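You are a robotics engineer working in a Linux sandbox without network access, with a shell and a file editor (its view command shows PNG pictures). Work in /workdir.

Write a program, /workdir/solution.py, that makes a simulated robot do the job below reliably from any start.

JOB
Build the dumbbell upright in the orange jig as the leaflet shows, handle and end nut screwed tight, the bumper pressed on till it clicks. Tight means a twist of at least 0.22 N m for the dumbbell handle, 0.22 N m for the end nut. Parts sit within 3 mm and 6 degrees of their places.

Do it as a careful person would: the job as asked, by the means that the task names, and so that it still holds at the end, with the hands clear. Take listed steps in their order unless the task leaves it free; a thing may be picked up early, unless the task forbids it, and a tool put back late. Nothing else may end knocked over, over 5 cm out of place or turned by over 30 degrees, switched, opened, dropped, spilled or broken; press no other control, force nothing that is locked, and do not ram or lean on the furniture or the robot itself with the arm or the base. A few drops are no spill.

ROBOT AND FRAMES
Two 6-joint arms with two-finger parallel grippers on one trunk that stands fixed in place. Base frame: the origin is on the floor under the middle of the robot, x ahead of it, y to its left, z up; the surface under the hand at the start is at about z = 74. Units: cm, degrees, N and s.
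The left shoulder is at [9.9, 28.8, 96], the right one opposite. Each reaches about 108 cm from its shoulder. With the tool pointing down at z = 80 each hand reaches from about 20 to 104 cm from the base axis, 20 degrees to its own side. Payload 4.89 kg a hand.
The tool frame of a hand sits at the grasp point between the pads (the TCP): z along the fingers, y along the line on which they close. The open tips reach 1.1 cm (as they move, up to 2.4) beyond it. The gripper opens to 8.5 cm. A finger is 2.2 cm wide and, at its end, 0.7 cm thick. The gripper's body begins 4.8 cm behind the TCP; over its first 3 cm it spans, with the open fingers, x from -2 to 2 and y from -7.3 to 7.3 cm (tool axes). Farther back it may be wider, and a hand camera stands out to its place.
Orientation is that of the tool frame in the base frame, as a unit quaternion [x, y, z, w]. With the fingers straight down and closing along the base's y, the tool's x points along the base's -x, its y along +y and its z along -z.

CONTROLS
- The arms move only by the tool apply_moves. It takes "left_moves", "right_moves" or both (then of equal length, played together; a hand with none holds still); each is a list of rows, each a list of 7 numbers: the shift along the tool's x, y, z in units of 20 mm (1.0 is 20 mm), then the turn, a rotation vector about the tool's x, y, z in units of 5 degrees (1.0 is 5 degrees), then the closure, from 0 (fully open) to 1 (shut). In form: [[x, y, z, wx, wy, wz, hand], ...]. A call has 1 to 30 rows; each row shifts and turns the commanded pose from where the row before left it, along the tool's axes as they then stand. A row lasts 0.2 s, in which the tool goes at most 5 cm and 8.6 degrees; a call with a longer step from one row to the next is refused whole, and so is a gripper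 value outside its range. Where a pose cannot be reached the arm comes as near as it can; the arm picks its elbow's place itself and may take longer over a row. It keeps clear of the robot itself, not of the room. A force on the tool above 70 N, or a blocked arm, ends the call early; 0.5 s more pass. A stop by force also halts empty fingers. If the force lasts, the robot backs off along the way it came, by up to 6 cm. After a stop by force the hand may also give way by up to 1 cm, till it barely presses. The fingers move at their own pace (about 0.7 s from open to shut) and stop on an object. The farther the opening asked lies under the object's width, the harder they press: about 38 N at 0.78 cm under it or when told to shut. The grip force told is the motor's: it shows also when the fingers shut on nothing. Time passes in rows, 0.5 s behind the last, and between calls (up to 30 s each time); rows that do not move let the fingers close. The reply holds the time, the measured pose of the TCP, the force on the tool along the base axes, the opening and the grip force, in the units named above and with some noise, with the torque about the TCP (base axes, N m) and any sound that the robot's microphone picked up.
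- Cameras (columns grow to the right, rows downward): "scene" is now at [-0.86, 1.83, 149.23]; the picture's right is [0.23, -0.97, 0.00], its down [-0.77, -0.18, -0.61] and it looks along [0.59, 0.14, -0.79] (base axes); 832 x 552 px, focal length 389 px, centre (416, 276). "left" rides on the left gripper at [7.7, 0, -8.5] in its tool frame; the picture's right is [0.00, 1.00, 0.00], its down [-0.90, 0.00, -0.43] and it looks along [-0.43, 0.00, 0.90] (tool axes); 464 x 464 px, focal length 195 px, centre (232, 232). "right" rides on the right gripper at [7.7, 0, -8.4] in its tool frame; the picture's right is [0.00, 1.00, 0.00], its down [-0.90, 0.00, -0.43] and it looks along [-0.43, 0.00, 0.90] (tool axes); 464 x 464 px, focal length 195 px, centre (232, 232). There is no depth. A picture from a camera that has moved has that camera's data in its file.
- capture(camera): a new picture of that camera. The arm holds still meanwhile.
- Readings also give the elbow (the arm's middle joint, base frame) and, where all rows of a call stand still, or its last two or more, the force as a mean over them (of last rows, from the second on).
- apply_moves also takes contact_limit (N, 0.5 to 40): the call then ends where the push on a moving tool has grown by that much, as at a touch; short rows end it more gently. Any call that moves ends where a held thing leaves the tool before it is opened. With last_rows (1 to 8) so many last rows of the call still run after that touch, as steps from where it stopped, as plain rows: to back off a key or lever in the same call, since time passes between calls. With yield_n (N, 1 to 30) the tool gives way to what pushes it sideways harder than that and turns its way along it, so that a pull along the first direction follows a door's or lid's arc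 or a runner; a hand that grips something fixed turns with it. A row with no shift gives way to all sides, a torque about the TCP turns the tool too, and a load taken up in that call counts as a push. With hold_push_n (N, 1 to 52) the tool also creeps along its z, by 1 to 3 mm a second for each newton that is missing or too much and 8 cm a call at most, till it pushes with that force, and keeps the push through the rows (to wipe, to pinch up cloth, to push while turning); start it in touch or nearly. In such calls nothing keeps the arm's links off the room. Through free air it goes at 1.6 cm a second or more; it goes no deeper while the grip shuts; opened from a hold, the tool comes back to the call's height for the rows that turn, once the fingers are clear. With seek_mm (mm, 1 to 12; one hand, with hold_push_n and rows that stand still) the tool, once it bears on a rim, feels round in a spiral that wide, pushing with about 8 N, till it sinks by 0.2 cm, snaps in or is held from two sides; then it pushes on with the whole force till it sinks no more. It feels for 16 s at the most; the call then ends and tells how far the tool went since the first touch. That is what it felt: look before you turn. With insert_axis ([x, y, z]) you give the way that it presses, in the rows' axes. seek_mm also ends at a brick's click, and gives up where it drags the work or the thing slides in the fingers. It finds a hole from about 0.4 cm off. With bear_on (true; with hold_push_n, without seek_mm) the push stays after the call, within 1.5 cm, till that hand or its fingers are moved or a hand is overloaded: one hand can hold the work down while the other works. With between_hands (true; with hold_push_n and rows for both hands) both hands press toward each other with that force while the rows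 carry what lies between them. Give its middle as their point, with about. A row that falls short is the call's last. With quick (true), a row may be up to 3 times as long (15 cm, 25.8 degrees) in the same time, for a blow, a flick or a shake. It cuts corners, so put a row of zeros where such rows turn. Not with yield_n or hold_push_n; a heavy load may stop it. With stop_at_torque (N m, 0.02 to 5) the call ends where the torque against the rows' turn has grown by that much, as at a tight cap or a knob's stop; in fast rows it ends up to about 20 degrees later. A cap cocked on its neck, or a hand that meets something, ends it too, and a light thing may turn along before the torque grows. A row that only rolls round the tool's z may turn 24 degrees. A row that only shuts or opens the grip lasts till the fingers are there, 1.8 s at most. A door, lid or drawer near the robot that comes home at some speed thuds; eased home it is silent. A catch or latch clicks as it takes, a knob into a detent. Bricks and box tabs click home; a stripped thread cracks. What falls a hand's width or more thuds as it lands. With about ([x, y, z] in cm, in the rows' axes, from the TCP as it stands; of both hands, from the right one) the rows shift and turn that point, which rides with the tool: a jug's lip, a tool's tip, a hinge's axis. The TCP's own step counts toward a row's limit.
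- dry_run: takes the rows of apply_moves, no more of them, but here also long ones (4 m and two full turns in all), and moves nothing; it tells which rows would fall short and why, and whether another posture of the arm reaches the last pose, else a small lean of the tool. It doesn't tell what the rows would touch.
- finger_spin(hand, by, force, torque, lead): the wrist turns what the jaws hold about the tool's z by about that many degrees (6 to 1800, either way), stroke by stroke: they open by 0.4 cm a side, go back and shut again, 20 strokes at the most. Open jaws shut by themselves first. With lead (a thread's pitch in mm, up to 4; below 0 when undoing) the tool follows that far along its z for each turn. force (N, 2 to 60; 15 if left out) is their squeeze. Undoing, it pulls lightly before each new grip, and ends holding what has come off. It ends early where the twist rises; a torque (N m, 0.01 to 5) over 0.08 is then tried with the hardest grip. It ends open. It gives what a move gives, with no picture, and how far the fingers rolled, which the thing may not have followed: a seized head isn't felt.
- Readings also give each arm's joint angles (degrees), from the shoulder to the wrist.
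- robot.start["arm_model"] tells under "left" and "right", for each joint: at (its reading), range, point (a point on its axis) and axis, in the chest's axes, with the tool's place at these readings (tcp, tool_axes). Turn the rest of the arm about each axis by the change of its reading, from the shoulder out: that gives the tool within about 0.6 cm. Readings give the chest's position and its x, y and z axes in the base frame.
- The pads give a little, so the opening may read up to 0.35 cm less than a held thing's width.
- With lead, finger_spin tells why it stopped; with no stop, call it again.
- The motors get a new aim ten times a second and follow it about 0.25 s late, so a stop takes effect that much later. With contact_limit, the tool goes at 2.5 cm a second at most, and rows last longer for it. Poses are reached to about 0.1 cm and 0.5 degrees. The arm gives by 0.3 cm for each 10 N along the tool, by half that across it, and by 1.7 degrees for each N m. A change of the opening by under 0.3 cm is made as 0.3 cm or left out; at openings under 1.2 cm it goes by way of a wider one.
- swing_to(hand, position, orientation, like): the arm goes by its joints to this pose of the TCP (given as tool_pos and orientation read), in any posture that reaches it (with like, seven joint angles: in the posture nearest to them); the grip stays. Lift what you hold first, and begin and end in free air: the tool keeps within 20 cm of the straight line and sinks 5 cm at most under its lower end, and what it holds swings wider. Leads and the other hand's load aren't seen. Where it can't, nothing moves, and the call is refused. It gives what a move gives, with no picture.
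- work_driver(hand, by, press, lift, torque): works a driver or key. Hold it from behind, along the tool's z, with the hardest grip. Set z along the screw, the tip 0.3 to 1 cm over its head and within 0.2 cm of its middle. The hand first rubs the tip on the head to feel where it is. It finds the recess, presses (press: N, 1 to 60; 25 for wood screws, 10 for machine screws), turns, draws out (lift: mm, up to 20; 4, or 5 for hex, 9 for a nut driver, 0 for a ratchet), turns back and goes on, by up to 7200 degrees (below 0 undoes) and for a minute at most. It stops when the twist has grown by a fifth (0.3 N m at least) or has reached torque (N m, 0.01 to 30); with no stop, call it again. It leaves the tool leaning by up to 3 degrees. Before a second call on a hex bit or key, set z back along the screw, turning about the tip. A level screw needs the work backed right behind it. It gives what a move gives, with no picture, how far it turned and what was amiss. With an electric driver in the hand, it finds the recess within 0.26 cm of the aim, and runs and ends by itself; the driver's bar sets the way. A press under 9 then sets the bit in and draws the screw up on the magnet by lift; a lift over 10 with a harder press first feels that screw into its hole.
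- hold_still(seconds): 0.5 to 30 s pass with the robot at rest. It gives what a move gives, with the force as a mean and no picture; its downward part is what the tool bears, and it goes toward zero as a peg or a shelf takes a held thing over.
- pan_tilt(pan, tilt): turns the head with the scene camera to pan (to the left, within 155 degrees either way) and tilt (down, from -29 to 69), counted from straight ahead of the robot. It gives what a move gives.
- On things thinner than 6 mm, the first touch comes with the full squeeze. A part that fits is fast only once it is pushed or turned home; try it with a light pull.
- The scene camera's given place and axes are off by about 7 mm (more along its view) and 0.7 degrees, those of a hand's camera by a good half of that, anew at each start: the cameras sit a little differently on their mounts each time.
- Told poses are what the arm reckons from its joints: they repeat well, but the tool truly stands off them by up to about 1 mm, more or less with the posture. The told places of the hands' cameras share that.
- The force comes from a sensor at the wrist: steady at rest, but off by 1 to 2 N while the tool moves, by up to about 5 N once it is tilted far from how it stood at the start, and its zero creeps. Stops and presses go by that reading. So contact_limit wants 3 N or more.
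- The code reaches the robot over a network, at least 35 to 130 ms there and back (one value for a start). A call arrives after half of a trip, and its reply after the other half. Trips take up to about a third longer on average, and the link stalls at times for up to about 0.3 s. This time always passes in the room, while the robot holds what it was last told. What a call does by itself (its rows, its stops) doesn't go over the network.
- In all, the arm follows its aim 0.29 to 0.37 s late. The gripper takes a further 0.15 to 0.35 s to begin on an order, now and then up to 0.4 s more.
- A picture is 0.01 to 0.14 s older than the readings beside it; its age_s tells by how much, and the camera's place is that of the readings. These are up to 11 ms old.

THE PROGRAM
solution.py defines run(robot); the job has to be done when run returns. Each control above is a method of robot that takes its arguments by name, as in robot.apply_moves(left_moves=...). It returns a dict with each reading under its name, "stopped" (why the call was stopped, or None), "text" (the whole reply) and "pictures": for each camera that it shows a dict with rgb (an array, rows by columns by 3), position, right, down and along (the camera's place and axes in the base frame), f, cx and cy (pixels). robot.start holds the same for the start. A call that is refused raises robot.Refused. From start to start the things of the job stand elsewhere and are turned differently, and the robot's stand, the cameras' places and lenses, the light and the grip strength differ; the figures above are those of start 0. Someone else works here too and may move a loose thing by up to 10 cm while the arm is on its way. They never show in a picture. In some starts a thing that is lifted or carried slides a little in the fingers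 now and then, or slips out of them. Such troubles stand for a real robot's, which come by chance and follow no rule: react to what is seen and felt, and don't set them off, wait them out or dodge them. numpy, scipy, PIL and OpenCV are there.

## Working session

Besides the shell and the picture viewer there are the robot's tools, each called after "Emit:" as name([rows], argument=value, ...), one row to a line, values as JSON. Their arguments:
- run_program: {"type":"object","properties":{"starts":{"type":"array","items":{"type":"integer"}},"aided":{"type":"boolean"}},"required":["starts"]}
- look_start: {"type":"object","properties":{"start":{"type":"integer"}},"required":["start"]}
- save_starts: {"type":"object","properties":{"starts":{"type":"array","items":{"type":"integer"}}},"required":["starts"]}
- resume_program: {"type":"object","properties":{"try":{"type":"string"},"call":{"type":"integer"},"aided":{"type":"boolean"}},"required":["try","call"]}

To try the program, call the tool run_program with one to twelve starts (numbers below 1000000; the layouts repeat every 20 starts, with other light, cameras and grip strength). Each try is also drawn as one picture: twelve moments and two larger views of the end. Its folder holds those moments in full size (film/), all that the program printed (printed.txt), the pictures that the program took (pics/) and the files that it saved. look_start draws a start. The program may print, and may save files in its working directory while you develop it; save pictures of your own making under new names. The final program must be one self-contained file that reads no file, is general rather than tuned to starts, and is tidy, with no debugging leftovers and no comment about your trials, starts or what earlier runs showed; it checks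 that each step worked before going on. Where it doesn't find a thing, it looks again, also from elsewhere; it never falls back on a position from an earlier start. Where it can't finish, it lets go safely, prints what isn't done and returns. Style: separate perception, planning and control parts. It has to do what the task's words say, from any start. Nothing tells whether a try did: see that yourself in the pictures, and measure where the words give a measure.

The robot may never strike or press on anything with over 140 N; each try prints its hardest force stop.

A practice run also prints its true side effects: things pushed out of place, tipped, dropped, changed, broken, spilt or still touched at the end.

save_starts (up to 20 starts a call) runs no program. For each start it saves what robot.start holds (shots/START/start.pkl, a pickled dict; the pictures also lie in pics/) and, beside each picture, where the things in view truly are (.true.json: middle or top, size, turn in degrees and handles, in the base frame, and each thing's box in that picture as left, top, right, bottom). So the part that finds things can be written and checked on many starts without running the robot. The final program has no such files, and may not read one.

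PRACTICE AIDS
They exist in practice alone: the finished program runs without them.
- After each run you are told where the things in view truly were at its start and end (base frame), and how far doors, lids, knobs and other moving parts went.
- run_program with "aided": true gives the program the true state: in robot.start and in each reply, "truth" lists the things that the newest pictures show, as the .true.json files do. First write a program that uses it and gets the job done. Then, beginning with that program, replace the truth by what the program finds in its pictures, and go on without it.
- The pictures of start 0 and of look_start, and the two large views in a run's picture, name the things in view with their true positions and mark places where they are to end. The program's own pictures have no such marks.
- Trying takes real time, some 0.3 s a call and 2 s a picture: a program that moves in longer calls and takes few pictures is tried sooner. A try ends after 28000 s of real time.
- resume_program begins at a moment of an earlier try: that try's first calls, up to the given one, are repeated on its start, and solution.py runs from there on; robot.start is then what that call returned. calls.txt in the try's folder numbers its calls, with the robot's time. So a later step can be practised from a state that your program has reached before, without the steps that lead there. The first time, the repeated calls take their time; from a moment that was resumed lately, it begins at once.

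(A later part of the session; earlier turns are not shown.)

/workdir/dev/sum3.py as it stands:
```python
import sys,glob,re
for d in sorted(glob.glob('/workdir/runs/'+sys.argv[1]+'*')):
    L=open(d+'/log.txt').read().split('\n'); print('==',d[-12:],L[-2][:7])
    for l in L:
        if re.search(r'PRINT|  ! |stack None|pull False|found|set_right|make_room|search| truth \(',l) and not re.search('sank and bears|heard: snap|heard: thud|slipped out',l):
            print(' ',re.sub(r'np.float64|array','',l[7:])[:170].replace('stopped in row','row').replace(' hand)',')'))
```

Emit:
run_program(starts=[20,21,22,23,26,27,28,29], aided=true)

```text
start 20: the program ran to its end; ended at 1013 s after 538 calls; force stops 0; side effects: none; picture: runs/028_start20/film.png
truly, at the start (base frame, cm): studded head middle [62.7, 31.7, 77.8], turned 178.0 degrees; green weight disc middle [91.4, -11.0, 74.5], turned 171.0 degrees; yellow weight disc middle [70.6, 38.7, 74.5], turned 90.0 degrees; blue weight disc middle [44.5, 18.1, 74.6], turned 34.0 degrees; red weight disc middle [45.3, 28.1, 74.7], turned -100.0 degrees; red weight disc middle [53.3, 40.7, 74.7], turned 162.0 degrees; blue weight disc middle [75.7, 9.4, 74.6], turned -131.0 degrees; yellow weight disc middle [54.8, 21.1, 74.5], turned 140.0 degrees; green weight disc middle [74.6, -18.5, 74.5], turned -112.0 degrees; dumbbell handle middle [48.0, -13.0, 75.9], turned -124.0 degrees; end nut middle [77.8, 19.2, 75.2], turned 140.0 degrees; end bumper middle [48.9, 9.1, 74.6], turned 69.0 degrees; leaflet middle [88.4, 46.3, 87.3], turned -95.0 degrees
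truly, at the end (base frame, cm): green weight disc middle [67.8, 18.8, 76.9], turned -171.0 degrees; yellow weight disc middle [67.9, 18.8, 77.9], turned 69.0 degrees; blue weight disc middle [67.8, 18.9, 94.7], turned 39.0 degrees; red weight disc middle [67.8, 18.9, 93.4], turned -119.0 degrees; red weight disc middle [67.8, 18.8, 80.4], turned 135.0 degrees; blue weight disc middle [67.8, 18.7, 79.1], turned 167.0 degrees; yellow weight disc middle [67.8, 18.9, 95.8], turned 140.0 degrees; green weight disc middle [67.8, 18.9, 96.9], turned -111.0 degrees; dumbbell handle middle [67.8, 18.8, 89.8], turned -133.0 degrees; end nut middle [67.8, 18.8, 98.6], turned -152.0 degrees; end bumper middle [78.1, 50.8, 75.6], turned -123.0 degrees
stopped: step 12 could not be done
not done: bumper

start 21: the program ran to its end; ended at 946 s after 473 calls; force stops 0; side effects: none; picture: runs/028_start21/film.png
truly, at the start (base frame, cm): studded head middle [64.9, 22.5, 77.8], turned 130.0 degrees; green weight disc middle [55.2, 13.1, 74.5], turned 78.0 degrees; yellow weight disc middle [53.7, 25.8, 74.5], turned 62.0 degrees; blue weight disc middle [50.7, -24.0, 74.6], turned 30.0 degrees; red weight disc middle [55.3, 45.1, 74.7], turned 105.0 degrees; red weight disc middle [43.5, 21.9, 74.7], turned -2.0 degrees; blue weight disc middle [48.9, -4.2, 74.6], turned -178.0 degrees; yellow weight disc middle [64.7, 33.0, 74.5], turned 66.0 degrees; green weight disc middle [67.2, -24.5, 74.5], turned 3.0 degrees; dumbbell handle middle [70.6, 15.0, 75.9], turned -119.0 degrees; end nut middle [53.7, 5.3, 75.2], turned -66.0 degrees; end bumper middle [63.8, -1.6, 74.6], turned 116.0 degrees; leaflet middle [90.9, 34.9, 87.3], turned -90.0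 degrees
truly, at the end (base frame, cm): studded head middle [62.8, 13.8, 78.4], turned 147.0 degrees; green weight disc middle [62.8, 13.8, 76.9], turned 76.0 degrees; yellow weight disc middle [62.8, 13.8, 95.8], turned 33.0 degrees; blue weight disc middle [62.8, 13.8, 79.1], turned 57.0 degrees; red weight disc middle [62.8, 13.8, 80.4], turned 67.0 degrees; red weight disc middle [62.8, 13.8, 93.4], turned -77.0 degrees; blue weight disc middle [62.8, 13.8, 94.7], turned -158.0 degrees; yellow weight disc middle [62.9, 13.8, 77.9], turned 42.0 degrees; green weight disc middle [62.8, 13.7, 96.9], turned -151.0 degrees; dumbbell handle middle [62.8, 13.8, 89.8], turned 160.0 degrees; end nut middle [62.8, 13.8, 98.6], turned 12.0 degrees; end bumper middle [62.8, 13.8, 99.8], turned 67.0 degrees
the dumbbell is built

start 22: the program ran to its end; ended at 1151 s after 571 calls; force stops 0; side effects: db cap is still touched; picture: runs/028_start22/film.png
truly, at the start (base frame, cm): studded head middle [54.5, 26.0, 77.8], turned 159.0 degrees; green weight disc middle [47.8, -2.1, 74.5], turned -110.0 degrees; yellow weight disc middle [66.4, 10.3, 74.5], turned -158.0 degrees; blue weight disc middle [50.5, -10.8, 74.6], turned 21.0 degrees; red weight disc middle [56.7, 37.4, 74.7], turned 164.0 degrees; red weight disc middle [70.0, 31.2, 74.7], turned 37.0 degrees; blue weight disc middle [65.2, -2.8, 74.6], turned -65.0 degrees; yellow weight disc middle [36.4, 29.1, 74.5], turned -165.0 degrees; green weight disc middle [61.6, -15.2, 74.5], turned -79.0 degrees; dumbbell handle middle [86.2, -15.8, 75.9], turned -154.0 degrees; end nut middle [39.3, 11.3, 75.2], turned -165.0 degrees; end bumper middle [70.0, -28.0, 74.6], turned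 60.0 degrees; leaflet middle [85.7, 23.8, 87.3], turned -90.0 degrees
truly, at the end (base frame, cm): green weight disc middle [57.7, 3.8, 96.9], turned -108.0 degrees; yellow weight disc middle [57.7, 3.8, 95.8], turned -167.0 degrees; blue weight disc middle [57.7, 3.8, 79.1], turned -156.0 degrees; red weight disc middle [57.7, 3.8, 80.4], turned 126.0 degrees; red weight disc middle [57.8, 3.7, 93.4], turned 9.0 degrees; blue weight disc middle [57.8, 3.8, 94.7], turned -88.0 degrees; yellow weight disc middle [57.7, 3.8, 77.9], turned 120.0 degrees; green weight disc middle [57.8, 3.8, 76.9], turned -61.0 degrees; dumbbell handle middle [57.8, 3.8, 89.8], turned -103.0 degrees; end nut middle [57.8, 3.8, 98.6], turned -107.0 degrees; end bumper middle [17.5, 1.0, 75.0], turned 3.0 degrees
stopped: step 12 could not be done
not done: bumper

start 23: the program ran to its end; ended at 594 s after 345 calls; force stops 5, the hardest at 70 N; side effects: db handle is still touched; picture: runs/028_start23/film.png
truly, at the start (base frame, cm): studded head middle [55.6, 31.9, 77.8], turned -45.0 degrees; green weight disc middle [68.3, -6.7, 74.5], turned -87.0 degrees; yellow weight disc middle [61.4, 14.5, 74.5], turned 63.0 degrees; blue weight disc middle [87.9, -9.3, 74.6], turned 156.0 degrees; red weight disc middle [76.5, -4.2, 74.7], turned 108.0 degrees; red weight disc middle [72.2, 33.7, 74.7], turned 103.0 degrees; blue weight disc middle [55.2, -6.1, 74.6], turned -156.0 degrees; yellow weight disc middle [78.2, 20.6, 74.5], turned -59.0 degrees; green weight disc middle [79.0, -16.1, 74.5], turned 47.0 degrees; dumbbell handle middle [65.3, -21.2, 75.9], turned 145.0 degrees; end nut middle [80.1, -31.3, 75.2], turned -2.0 degrees;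 end bumper middle [56.5, 7.3, 74.6], turned 9.0 degrees; leaflet middle [96.5, 20.8, 87.3], turned -87.0 degrees
truly, at the end (base frame, cm): studded head middle [67.9, 3.8, 78.4], turned -90.0 degrees; green weight disc middle [68.3, -6.7, 74.5], turned -87.0 degrees; yellow weight disc middle [61.4, 14.5, 74.5], turned 63.0 degrees; blue weight disc middle [67.9, 3.8, 79.1], turned 171.0 degrees; red weight disc middle [76.5, -4.2, 74.7], turned 108.0 degrees; red weight disc middle [67.8, 3.9, 80.4], turned 141.0 degrees; blue weight disc middle [62.6, -18.8, 74.6], turned -79.0 degrees; yellow weight disc middle [67.9, 3.8, 77.9], turned -73.0 degrees; green weight disc middle [67.9, 3.8, 76.9], turned 63.0 degrees; dumbbell handle middle [35.8, 35.8, 110.8], turned -75.0 degrees; end nut middle [80.1, -31.3, 75.2], turned -2.0 degrees; end bumper middle [56.5, 7.3, 74.6], turned 9.0 degrees
stopped: step 6 could not be done
on withdrawing: there is no free place for the handle part
not done: handle, red, blue, yellow, green, nut, bumper

start 26: the program ran to its end; ended at 1170 s after 595 calls; force stops 0; side effects: none; picture: runs/028_start26/film.png
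truly, at the start (base frame, cm): studded head middle [64.0, 2.9, 77.8], turned 146.0 degrees; green weight disc middle [42.1, 1.6, 74.5], turned -133.0 degrees; yellow weight disc middle [69.2, 42.1, 74.5], turned -41.0 degrees; blue weight disc middle [64.5, -7.5, 74.6], turned -102.0 degrees; red weight disc middle [60.9, 31.6, 74.7], turned 144.0 degrees; red weight disc middle [70.3, 22.8, 74.7], turned 108.0 degrees; blue weight disc middle [89.1, -9.7, 74.6], turned 158.0 degrees; yellow weight disc middle [58.9, 13.5, 74.5], turned -156.0 degrees; green weight disc middle [79.2, 6.4, 74.5], turned 38.0 degrees; dumbbell handle middle [76.5, -13.3, 75.9], turned 88.0 degrees; end nut middle [54.9, -1.0, 75.2], turned -120.0 degrees; end bumper middle [75.7, 14.3, 74.6], turned -144.0 degrees
truly, at the end (base frame, cm): green weight disc middle [67.8, 8.8, 96.9], turned -117.0 degrees; yellow weight disc middle [67.9, 8.7, 77.9], turned -79.0 degrees; blue weight disc middle [67.8, 8.9, 94.7], turned -152.0 degrees; red weight disc middle [67.8, 8.8, 80.4], turned 112.0 degrees; red weight disc middle [67.8, 8.9, 93.4], turned 94.0 degrees; blue weight disc middle [67.9, 8.8, 79.1], turned 170.0 degrees; yellow weight disc middle [67.8, 8.9, 95.8], turned -159.0 degrees; green weight disc middle [67.8, 8.8, 76.9], turned 63.0 degrees; dumbbell handle middle [67.8, 8.8, 89.8], turned -179.0 degrees; end nut middle [67.8, 8.8, 98.6], turned -52.0 degrees; end bumper middle [67.8, 8.8, 99.8], turned -158.0 degrees
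the dumbbell is built

start 27: the program ran to its end; ended at 644 s after 418 calls; force stops 0; side effects: db handle is still touched; picture: runs/028_start27/film.png
truly, at the start (base frame, cm): studded head middle [78.7, 15.9, 77.8], turned -19.0 degrees; green weight disc middle [57.4, -20.9, 74.5], turned -111.0 degrees; yellow weight disc middle [53.7, 31.6, 74.5], turned -34.0 degrees; blue weight disc middle [54.9, -5.3, 74.6], turned 45.0 degrees; red weight disc middle [64.2, 45.0, 74.7], turned -8.0 degrees; red weight disc middle [65.3, 30.3, 74.7], turned -121.0 degrees; blue weight disc middle [71.8, -0.7, 74.6], turned -67.0 degrees; yellow weight disc middle [74.6, 23.9, 74.5], turned 158.0 degrees; green weight disc middle [91.8, -5.5, 74.5], turned 143.0 degrees; dumbbell handle middle [55.1, 12.0, 75.9], turned 95.0 degrees; end nut middle [87.2, 6.2, 75.2], turned 36.0 degrees; end bumper middle [79.5, 8.7, 74.6], turned -98.0 degrees
truly, at the end (base frame, cm): studded head middle [67.9, 13.8, 78.4], turned -30.0 degrees; green weight disc middle [67.8, 13.8, 76.9], turned -83.0 degrees; yellow weight disc middle [67.9, 13.9, 77.9], turned -51.0 degrees; blue weight disc middle [67.9, 13.8, 79.1], turned 74.0 degrees; red weight disc middle [63.3, 21.6, 74.7], turned -27.0 degrees; red weight disc middle [67.9, 13.8, 80.4], turned -125.0 degrees; blue weight disc middle [71.8, -0.7, 74.6], turned -67.0 degrees; yellow weight disc middle [74.6, 23.9, 74.5], turned 158.0 degrees; green weight disc middle [86.0, -8.0, 74.5], turned 143.0 degrees; dumbbell handle middle [35.3, 35.9, 119.5], turned 171.0 degrees; end nut middle [87.2, 6.2, 75.2], turned 36.0 degrees; end bumper middle [60.9, -3.1, 74.6], turned -112.0 degrees
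stopped: step 6 could not be done
on withdrawing: there is no free place for the handle part
not done: handle, red, blue, yellow, green, nut, bumper

start 28: the program ran to its end; ended at 812 s after 441 calls; force stops 0; side effects: none; picture: runs/028_start28/film.png
truly, at the start (base frame, cm): studded head middle [76.3, 51.8, 77.8], turned -62.0 degrees; green weight disc middle [52.6, -19.1, 74.5], turned 78.0 degrees; yellow weight disc middle [71.0, 41.2, 74.5], turned 16.0 degrees; blue weight disc middle [50.1, -3.3, 74.6], turned 82.0 degrees; red weight disc middle [63.3, 30.2, 74.7], turned -84.0 degrees; red weight disc middle [75.5, 23.1, 74.7], turned 66.0 degrees; blue weight disc middle [77.6, 12.5, 74.6], turned -48.0 degrees; yellow weight disc middle [50.6, 40.9, 74.5], turned -162.0 degrees; green weight disc middle [80.5, 2.8, 74.5], turned 91.0 degrees; dumbbell handle middle [56.7, -13.6, 75.9], turned -130.0 degrees; end nut middle [59.5, 3.3, 75.2], turned -27.0 degrees; end bumper middle [57.7, 12.7, 74.6], turned 156.0 degrees; leaflet middle [91.3, 39.4, 87.3], turned -89.0 degrees
truly, at the end (base frame, cm): green weight disc middle [62.8, 18.8, 96.9], turned 109.0 degrees; yellow weight disc middle [62.8, 18.8, 95.8], turned -6.0 degrees; blue weight disc middle [62.9, 18.8, 79.1], turned 103.0 degrees; red weight disc middle [62.8, 18.9, 93.4], turned -67.0 degrees; red weight disc middle [62.8, 18.8, 80.4], turned 57.0 degrees; blue weight disc middle [62.8, 18.8, 94.7], turned -116.0 degrees; yellow weight disc middle [62.8, 18.8, 77.9], turned 168.0 degrees; green weight disc middle [62.8, 18.8, 76.9], turned 96.0 degrees; dumbbell handle middle [62.8, 18.8, 89.8], turned -153.0 degrees; end nut middle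 [62.8, 18.8, 98.6], turned 74.0 degrees; end bumper middle [62.8, 18.8, 99.8], turned 170.0 degrees
the dumbbell is built

start 29: the program ran to its end; ended at 905 s after 473 calls; force stops 0; side effects: none; picture: runs/028_start29/film.png
truly, at the start (base frame, cm): studded head middle [36.4, 3.5, 77.8], turned 118.0 degrees; green weight disc middle [40.7, -19.3, 74.5], turned 74.0 degrees; yellow weight disc middle [47.2, 9.9, 74.5], turned -178.0 degrees; blue weight disc middle [50.8, -18.0, 74.6], turned -144.0 degrees; red weight disc middle [64.1, 5.3, 74.7], turned 130.0 degrees; red weight disc middle [62.7, 23.8, 74.7], turned -111.0 degrees; blue weight disc middle [62.3, -29.0, 74.6], turned 14.0 degrees; yellow weight disc middle [50.6, 27.9, 74.5], turned -21.0 degrees; green weight disc middle [48.5, -1.4, 74.5], turned -166.0 degrees; dumbbell handle middle [54.0, -31.2, 75.9], turned 9.0 degrees; end nut middle [83.6, -12.6, 75.2], turned -140.0 degrees; end bumper middle [64.5, -19.1, 74.6], turned -162.0 degrees; balm tin middle [53.8, -77.0, 75.1], turned -82.0 degrees; leaflet middle [81.0, 20.8, 87.3], turned -90.0 degrees; sports tape roll middle [42.8, -77.0, 75.2], turned 90.0 degrees
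truly, at the end (base frame, cm): studded head middle [57.8, -1.2, 78.4], turned 147.0 degrees; green weight disc middle [57.9, -1.2, 76.9], turned 91.0 degrees; yellow weight disc middle [57.9, -1.2, 95.8], turned -174.0 degrees; blue weight disc middle [57.8, -1.2, 79.1], turned -132.0 degrees; red weight disc middle [57.9, -1.2, 93.4], turned 117.0 degrees; red weight disc middle [57.8, -1.1, 80.4], turned -129.0 degrees; blue weight disc middle [57.9, -1.1, 94.7], turned 38.0 degrees; yellow weight disc middle [57.8, -1.2, 77.9], turned -47.0 degrees; green weight disc middle [57.9, -1.2, 96.9], turned -161.0 degrees; dumbbell handle middle [57.8, -1.2, 89.8], turned -124.0 degrees; end nut middle [57.8, -1.2, 98.6], turned -59.0 degrees; end bumper middle [57.8, -1.2, 99.8], turned -145.0 degrees
the dumbbell is built
```

```bash
cd /workdir && python dev/sum3.py 028 | awk '{k=$0; sub(/^ *c[0-9]+ /,"",k); if(k!=p) print; p=k}' | cut -c1-165
```

```text
== /028_start20 1012.7 
  c65 PRINT DROP green [68.41 15.39 85.77] from jig 3.46
  c77 found
  c86 found ('green', ([70.72,  8.93]), 70, 0, 0.0, (28.1))
  c91 PRINT step 2: there is no room to grip the green part
  c96 found ('nut', ([86.79, 78.15]), 91, 64, (0.75), (10.4))
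  c169 set_right nut [86.79 78.15]
  c169 make_room nut [86.79 78.15]
  c169 PRINT step 6: the nut part is out of reach
  c181 found ('nut', ([77.82, 19.17]), 21, 0, 0.0, (23.2))
  c204 set_right handle [ 49.81 -10.92]
  c268   ! left row 3 (left): the held thing left the tool [] [45.27 28.07 80.87] 4.77
  c280 found ('red', ([45.02, 26.48]), 47, 0, 0.0, (39.7))
  c280   truth ('red weigh', [45.1, 26.5, 74.7], 0)
  c334 found ('yellow', ([56.54, 15.57]), -53, 0, 0.0, (36.0))
  c334   truth ('yellow we', [56.6, 15.6, 74.5], 0)
  c364 PRINT DROP green [ 67.84  18.79 102.43] from jig 0.07
  c376 found ('green', ([67.82, 18.8 ]), -136, 0, (22.26), (24.7))
  c376   truth ('green wei', [67.8, 18.8, 96.9], 180)
  c460 PRINT UNDO [-0.17 -0.14 -0.14 -0.25 -0.23 -0.42 -0.36 -0.33 -0.28 -0.23]
  c483 PRINT DROP bumper [56.55 15.65 97.41] from jig 11.65
  c487 search bumper [56.55 15.65]
  c512 found ('bumper', ([78.01, 50.82]), -33, 90, 0.0, (13.3))
  c512   truth ('end bumpe', [78.1, 50.8, 75.6], 90)
  c512 set_right bumper [78.01 50.82]
  c512 make_room bumper [78.01 50.82]
  c512 PRINT step 12: the bumper part is out of reach
  c515 set_right bumper [78.01 50.82]
  c515 make_room bumper [78.01 50.82]
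  c515 PRINT step 12: the bumper part is out of reach
  c516 set_right bumper [78.01 50.82]
  c516 make_room bumper [78.01 50.82]
  c516 PRINT step 12: the bumper part is out of reach
  c519 found ('bumper', ([85.02, 78.91]), -88, 105, (0.42), (9.4))
  c519 set_right bumper [85.02 78.91]
  c519 make_room bumper [85.02 78.91]
  c519 PRINT step 12: the bumper part is out of reach
  c524 found ('bumper', ([86.23, 78.51]), 91, 63, 0.0, (11.5))
  c524 set_right bumper [86.23 78.51]
  c524 make_room bumper [86.23 78.51]
  c524 PRINT step 12: the bumper part is out of reach
  c527 set_right bumper [86.23 78.51]
  c527 make_room bumper [86.23 78.51]
  c527 PRINT step 12: the bumper part is out of reach
  c528 set_right bumper [86.23 78.51]
  c528 make_room bumper [86.23 78.51]
  c528 PRINT step 12: the bumper part is out of reach
  c529 set_right bumper [86.23 78.51]
  c529 make_room bumper [86.23 78.51]
  c529 PRINT step 12: the bumper part is out of reach
  c530 set_right bumper [86.23 78.51]
  c530 make_room bumper [86.23 78.51]
  c530 PRINT step 12: the bumper part is out of reach
  c533 found ('bumper', ([84.34, 78.46]), 91, 63, 0.0, (11.3))
  c533 set_right bumper [84.34 78.46]
  c533 make_room bumper [84.34 78.46]
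  c533 PRINT step 12: the bumper part is out of reach
  c536 set_right bumper [84.34 78.46]
  c536 make_room bumper [84.34 78.46]
  c536 PRINT step 12: the bumper part is out of reach
  c537 set_right bumper [84.34 78.46]
  c537 make_room bumper [84.34 78.46]
  c537 PRINT step 12: the bumper part is out of reach
  c538 set_right bumper [84.34 78.46]
  c538 make_room bumper [84.34 78.46]
  c538 PRINT step 12: the bumper part is out of reach
  c538 PRINT stopped: step 12 could not be done
  c538 PRINT not done: bumper
== /028_start21  945.9 
  c113 set_right handle [71.65 16.89]
  c121   ! right row 8 (right): the held thing left the tool [] [74.89 -6.38 81.81] 0.00
  c133 found ('handle', ([76.07,  0.26]), -107, 90, 0.0, (34.2))
  c133   truth ('dumbbell ', [75.3, -1.9, 76.0], 90)
  c133 set_right handle [76.07  0.26]
  c248 found ('yellow', ([61.02, 23.04]), -169, 0, 0.0, (34.6))
  c248   truth ('yellow we', [60.9, 23.1, 74.5], 0)
  c277 PRINT DROP green [ 59.7   14.4  102.43] from jig 3.24
  c289 found
  c300 found ('green', ([29.98, 24.99]), -170, 0, 0.0, (27.9))
  c300   truth ('green wei', [29.9, 25.1, 74.5], 180)
  c310   ! right row 6 (right): the held thing left the tool [] [46.12 18.37 81.13] 1.60
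  c323 found ('green', ([38.77, 21.1 ]), -135, 0, 0.0, (28.9))
  c426 PRINT UNDO [-0.19 -0.16 -0.17 -0.16 -0.21 -0.33 -0.33 -0.29 -0.25 -0.2 ]
  c473 PRINT the dumbbell is built
== /028_start22 1146.5 
  c66 PRINT step 2: the fingers did not close on the green part
  c79   ! left row 4 (left): the held thing left the tool [] [ 60.48 -13.25  81.05] 0.41
  c91 found ('green', ([ 61.21, -20.83]), -154, 0, 0.0, (30.4))
  c91   truth ('green wei', [61.2, -20.8, 74.5], 0)
  c117 PRINT DROP yellow [55.75  6.3  85.65] from jig 3.24
  c129 found
  c138 found ('yellow', ([53.24, 10.79]), 29, 0, 0.0, (35.6))
  c138   truth ('yellow we', [53.2, 10.8, 74.5], 0)
  c168   ! left row 4 (left): the held thing left the tool [] [57.87  3.74 84.93] 4.15
  c179 found ('blue', ([58.38,  5.36]), -114, 90, (4.48), (22.1))
  c179   truth ('blue weig', [58.4, 5.4, 81.3], 90)
  c179 set_right blue [58.38  5.36]
  c187 PRINT DROP blue [49.82 18.42 82.2 ] from jig 16.66
  c200 found ('blue', ([54.84, 18.9 ]), 110, 0, 0.0, (36.6))
  c200   truth ('blue weig', [54.8, 18.9, 74.6], 180)
  c228 set_right handle [ 89.76 -15.21]
  c235   ! right row 3 (right): the held thing left the tool [] [ 88.22 -15.28  81.87] 0.00
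  c247 found ('handle', ([ 88.6 , -15.52]), -166, 90, 0.0, (31.8))
  c247   truth ('dumbbell ', [86.3, -16.1, 76.0], 90)
  c247 set_right handle [ 88.6  -15.52]
  c258 set_right handle [ 75.14 -16.82]
  c469 PRINT UNDO [-0.1  -0.11 -0.14 -0.23 -0.22 -0.25 -0.39 -0.34 -0.3  -0.28]
  c493 PRINT DROP bumper [ 57.9    3.76 104.08] from jig 0.09
  c505 found ('bumper', ([57.75,  3.79]), 24, 0, (25.11), (16.1))
  c505   truth ('blue weig', [57.7, 3.8, 79.1], 180)
  c505 set_right bumper [57.75  3.79]
  c513 PRINT DROP bumper [ 51.67   4.97 104.1 ] from jig 6.26
  c525 found ('bumper', ([57.68,  3.8 ]), 58, 0, (24.43), (10.4))
  c525   truth ('blue weig', [57.7, 3.8, 79.1], 180)
  c525 set_right bumper [57.68  3.8 ]
  c530   ! right row 1 (right): the held thing left the tool [] [ 57.55   3.84 101.67] 2.21
  c531 PRINT step 12: the fingers did not close on the bumper part
  c543 found ('bumper', ([57.72,  3.81]), 56, 180, (24.49), (10.1))
  c543   truth ('blue weig', [57.7, 3.8, 79.1], 180)
  c543 set_right bumper [57.72  3.81]
  c560 found ('bumper', ([57.64,  3.78]), -67, 7, (24.34), (10.2))
  c560   truth ('blue weig', [57.7, 3.8, 79.1], 180)
  c560 set_right bumper [57.64  3.78]
  c560 make_room bumper [57.64  3.78]
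  c560 PRINT step 12: the bumper part is out of reach
  c563 set_right bumper [57.64  3.78]
  c563 make_room bumper [57.64  3.78]
  c563 PRINT step 12: the bumper part is out of reach
  c564 set_right bumper [57.64  3.78]
  c564 make_room bumper [57.64  3.78]
  c564 PRINT step 12: the bumper part is out of reach
  c565 set_right bumper [57.64  3.78]
  c565 make_room bumper [57.64  3.78]
  c565 PRINT step 12: the bumper part is out of reach
  c566 set_right bumper [57.64  3.78]
  c566 make_room bumper [57.64  3.78]
  c566 PRINT step 12: the bumper part is out of reach
  c567 set_right bumper [57.64  3.78]
  c567 make_room bumper [57.64  3.78]
  c567 PRINT step 12: the bumper part is out of reach
  c568 set_right bumper [57.64  3.78]
  c568 make_room bumper [57.64  3.78]
  c568 PRINT step 12: the bumper part is out of reach
  c569 set_right bumper [57.64  3.78]
  c569 make_room bumper [57.64  3.78]
  c569 PRINT step 12: the bumper part is out of reach
  c570 set_right bumper [57.64  3.78]
  c570 make_room bumper [57.64  3.78]
  c570 PRINT step 12: the bumper part is out of reach
  c571 set_right bumper [57.64  3.78]
  c571 make_room bumper [57.64  3.78]
  c571 PRINT step 12: the bumper part is out of reach
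  c571 PRINT stopped: step 12 could not be done
  c571 PRINT not done: bumper
== /028_start23  594.4 
  c122 set_right handle [ 67.1 -23.4]
  c132 PRINT DROP handle [ 66.45 -21.9   86.11] from jig 25.74
  c144 found ('handle', ([ 66.05, -19.53]), 102, 90, 0.0, (28.1))
  c144   truth ('dumbbell ', [65.6, -17.3, 76.0], 90)
  c144 set_right handle [ 66.05 -19.53]
  c152 PRINT DROP handle [ 65.79 -18.65  85.99] from jig 22.54
  c164 found ('handle', ([ 57.05, -21.48]), 102, 90, 0.0, (27.0))
  c164   truth ('dumbbell ', [56.6, -19.3, 76.0], 90)
  c164 set_right handle [ 57.05 -21.48]
  c187 PRINT step 6: there is nothing under the handle part
  c198   ! left row 2 (left): the force on the tool passed its limit at 70 N (the readings are from after the stop) [] [47.99 16.19 92.47] 1.16
  c198 PRINT step 6: the left arm was stopped: row 2 (left): the force on the tool passed its limit at 70 N (the readings are from after the stop); the comm
  c216 PRINT step 6: there is no free place for the handle part
  c242   ! left row 2 (left): the force on the tool passed its limit at 70 N (the readings are from after the stop) [] [47.95 16.25 92.39] 1.16
  c242 PRINT step 6: the left arm was stopped: row 2 (left): the force on the tool passed its limit at 70 N (the readings are from after the stop); the comm
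  c260 PRINT step 6: there is no free place for the handle part
  c262   ! left row 2 (left): the force on the tool passed its limit at 70 N (the readings are from after the stop) [] [ 58.08 -18.75  92.39] 1.16
  c262 PRINT step 6: the left arm was stopped: row 2 (left): the force on the tool passed its limit at 70 N (the readings are from after the stop); the comm
  c272   ! left row 2 (left): the force on the tool passed its limit at 70 N (the readings are from after the stop) [] [48.2  16.18 92.39] 1.16
  c272 PRINT step 6: the left arm was stopped: row 2 (left): the force on the tool passed its limit at 70 N (the readings are from after the stop); the comm
  c288 PRINT step 6: there is no free place for the handle part
  c310   ! left row 2 (left): the force on the tool passed its limit at 70 N (the readings are from after the stop) [] [ 53.08 -31.25  92.4 ] 1.16
  c310 PRINT step 6: the left arm was stopped: row 2 (left): the force on the tool passed its limit at 70 N (the readings are from after the stop); the comm
  c326 PRINT step 6: there is no free place for the handle part
  c326 PRINT stopped: step 6 could not be done
  c342 PRINT on withdrawing: there is no free place for the handle part
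  c345 PRINT not done: handle, red, blue, yellow, green, nut, bumper
== /028_start26 1169.8 
  c42 search head [67.79  8.77]
  c85 PRINT DROP yellow [68.48 25.42 83.67] from jig 16.66
  c97 found ('yellow', ([67.92, 26.19]), 124, 20, 0.0, (32.1))
  c97   truth ('yellow we', [67.9, 26.2, 75.4], 22) ('red weigh', [70.3, 22.8, 74.7], 0)
  c97 set_right yellow [67.92 26.19]
  c115 found ('yellow', ([53.35, 23.18]), 84, 0, 0.0, (36.0))
  c115   truth ('yellow we', [53.4, 23.2, 74.5], 0)
  c165 PRINT step 5: the fingers met something above the red part
  c177 found ('red', ([60.39, 37.3 ]), -36, 0, 0.0, (41.5))
  c177   truth ('red weigh', [60.4, 37.3, 74.7], 0)
  c200 PRINT DROP bumper [63.35 28.28 80.17] from jig 20.00
  c213 found ('bumper', ([63.4 , 28.24]), -155, 0, 0.0, (17.8))
  c213   truth ('end bumpe', [63.4, 28.3, 74.6], 0)
  c213 set_right handle [ 76.62 -13.9 ]
  c223 PRINT DROP handle [ 75.15 -16.84  85.98] from jig 26.65
  c234 PRINT DROP handle [ 87.63 -21.77  84.11] from jig 36.42
  c249 found ('handle', ([ 93.67, -22.2 ]), -3, 90, 0.0, (36.7))
  c249   truth ('dumbbell ', [96.0, -22.2, 76.0], 90)
  c249 set_right handle [ 93.67 -22.2 ]
  c262 set_right handle [ 88.42 -19.24]
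  c268   ! right row 3 (right): the held thing left the tool [] [ 89.67 -19.79  81.55] 0.00
  c280 found ('handle', ([ 91.41, -18.55]), -84, 90, 0.0, (29.9))
  c280   truth ('dumbbell ', [91.7, -20.8, 76.0], 90)
  c280 set_right handle [ 91.41 -18.55]
  c305   ! right row 6 (right): the held thing left the tool [] [79.95 -7.7  95.36] 0.00
  c318 found ('handle', ([ 84.74, -13.75]), -119, 0, 0.0, (34.3))
  c318   truth ('dumbbell ', [84.8, -13.7, 82.7], 0)
  c377   ! left row 3 (left): the held thing left the tool [] [70.58 22.84 80.87] 4.03
  c390 found ('red', ([70.68, 23.74]), -137, 0, 0.0, (40.7))
  c390   truth ('red weigh', [70.7, 23.8, 74.7], 0)
  c464   ! right row 3 (right): the held thing left the tool [] [54.92 -1.12 81.16] 2.97
  c476 found ('nut', ([54.84, -0.86]), -3, 0, 0.0, (20.4))
  c476   truth ('end nut', [54.8, -0.8, 75.2], 0)
  c565 PRINT UNDO [-0.19 -0.16 -0.17 -0.19 -0.18 -0.21 -0.43 -0.41 -0.36 -0.29]
  c595 PRINT the dumbbell is built
== /028_start27  644.1 
  c138 PRINT DROP red [63.27 21.52 80.98] from jig 8.91
  c151 found ('red', ([63.34, 21.68]), 70, 0, 0.0, (36.2))
  c151   truth ('red weigh', [63.3, 21.6, 74.7], 0)
  c178 set_right handle [55.17  9.84]
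  c187 PRINT DROP handle [47.66  9.4  85.93] from jig 20.63
  c203 PRINT step 6: there is no free place for the handle part
  c212 PRINT DROP handle [47.86 23.93 84.88] from jig 22.35
  c222 PRINT step 6: there is no free place for the handle part
  c224 PRINT DROP handle [55.53 25.02 86.23] from jig 16.60
  c225 PRINT step 6: the left arm fell short
  c241 PRINT step 6: there is no free place for the handle part
  c401 PRINT stopped: step 6 could not be done
  c417 PRINT on withdrawing: there is no free place for the handle part
  c418 PRINT not done: handle, red, blue, yellow, green, nut, bumper
== /028_start28  812.0 
  c126 set_right handle [ 58.32 -12.15]
  c135 PRINT DROP handle [ 57.65 -12.67  86.11] from jig 31.95
  c147 found ('handle', ([ 59.44, -12.07]), -142, 90, 0.0, (31.3))
  c147   truth ('dumbbell ', [57.6, -13.6, 76.0], 90)
  c147 set_right handle [ 59.44 -12.07]
  c287 PRINT DROP nut [63.31  5.66 90.34] from jig 13.20
  c301 found ('nut', ([67.14,  2.51]), -32, 0, 0.0, (22.4))
  c301   truth ('end nut', [67.1, 2.4, 75.2], 0)
  c391 PRINT UNDO [-0.15 -0.15 -0.14 -0.24 -0.23 -0.36 -0.38 -0.34 -0.29 -0.27]
  c425 PRINT DROP bumper [ 62.7   18.87 101.7 ] from jig 0.12
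  c441 PRINT the dumbbell is built
== /028_start29  905.4 
  c99   ! right row 3 (right): the held thing left the tool [] [ 50.61 -17.88  80.92] 4.45
  c111 found ('blue', ([ 51.13, -19.03]), 5, 0, 0.0, (35.7))
  c111   truth ('blue weig', [51.2, -19.0, 74.6], 0)
  c120 found ('red', ([64.44, 14.11]), -111, 0, 0.0, (38.3))
  c120   truth ('red weigh', [64.5, 14.1, 74.7], 0)
  c151 set_right handle [ 52.38 -32.42]
  c234 PRINT DROP blue [ 53.08 -10.61 102.38] from jig 10.52
  c246 found ('blue', ([ 53.21, -10.59]), -26, 0, 0.0, (34.3))
  c246   truth ('blue weig', [53.3, -10.5, 74.6], 0)
  c282 found ('yellow', ([46.56,  8.31]), -156, 0, 0.0, (34.3))
  c282   truth ('yellow we', [46.7, 8.3, 74.5], 0)
  c336 PRINT DROP nut [ 57.72  -1.19 102.58] from jig 0.02
  c348 found ('nut', ([57.71, -1.14]), 75, 0, (24.41), (23.2))
  c348 set_right nut [57.71 -1.14]
  c355 PRINT step 11: the nut part is fast on the stack
  c431 PRINT UNDO [-0.18 -0.17 -0.16 -0.17 -0.18 -0.46 -0.42 -0.38 -0.34 -0.31]
  c473 PRINT the dumbbell is built
```

```bash
cd /workdir && awk '{c=substr($2,2)+0} c>=164 && c<=202' runs/028_start23/log.txt | grep -v 'view' | cut -c1-200; sed -n '178,198p' runs/028_start23/calls.txt | tr '\n' ';'; ls runs/028_start23/film; ls runs/028_start23/pics | tail -5
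```

```text
 295.7 c164 found ('handle', array([ 57.05, -21.48]), 102, 90, 0.0, np.float64(27.0))
 295.7 c164   truth ('dumbbell ', [56.6, -19.3, 76.0], 90)
 295.7 c164 advance 5
 295.7 c164 set_right handle [ 57.05 -21.48]
 295.7 c164 take handle [ 57.05 -21.48] right [ 56.88 -20.67  76.79 102.31  45.  ] 5.40 4.68
 311.8 c170   took [ 57.03 -21.35] 0.76 [ 56.84 -20.57  76.77 102.29  45.  ] 4.68 2.76
 311.8 c170 set_down right
 324.5 c176   put [ 58.11 -18.76]
 324.5 c176 advance 5
 332.1 c179 stack [ 0.08 -0.11]
 332.1 c179 take handle [ 58.11 -18.76] left [ 58.11 -18.76  88.4   30.25   0.  ] 5.40 13.10
 344.2 c185   took [ 58.07 -18.83] 0.74 [ 58.05 -18.84  88.31  30.2    0.  ] 13.14 1.12
 350.1 c187 PRINT step 6: there is nothing under the handle part
 352.5 c188 set_down left
 369.3 c198   ! left stopped in row 2 (left hand): the force on the tool passed its limit at 70 N (the readings are from after the stop) [] [47.99 16.19 92.47] 1.16
 369.3 c198 PRINT step 6: the left arm was stopped: stopped in row 2 (left hand): the force on the tool passed its limit at 70 N (the readings are from after the stop); the commanded pose is now the m
 369.3 c198 set_down left
178 332.1 s apply_moves;179 332.2 s capture;180 335.8 s apply_moves;181 335.9 s capture;182 337.2 s apply_moves;183 341.1 s apply_moves;184 342.9 s apply_moves;185 344.2 s apply_moves;186 347.8 s apply_moves;187 350.1 s apply_moves;188 352.5 s apply_moves;189 356.1 s apply_moves;190 357.2 s apply_moves;191 358.3 s apply_moves;192 359.2 s apply_moves;193 361.1 s apply_moves;194 362.3 s apply_moves;195 363.4 s apply_moves;196 364.3 s apply_moves;197 368.2 s apply_moves;198 369.3 s apply_moves;00_0s.png
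01_20s.png
02_49s.png
03_89s.png
04_115s.png
05_146s.png
06_186s.png
07_231s.png
08_280s.png
09_390s.png
10_485s.png
11_594s.png
198_right.png
213_left.json
213_left.png
215_left.json
215_left.png
```

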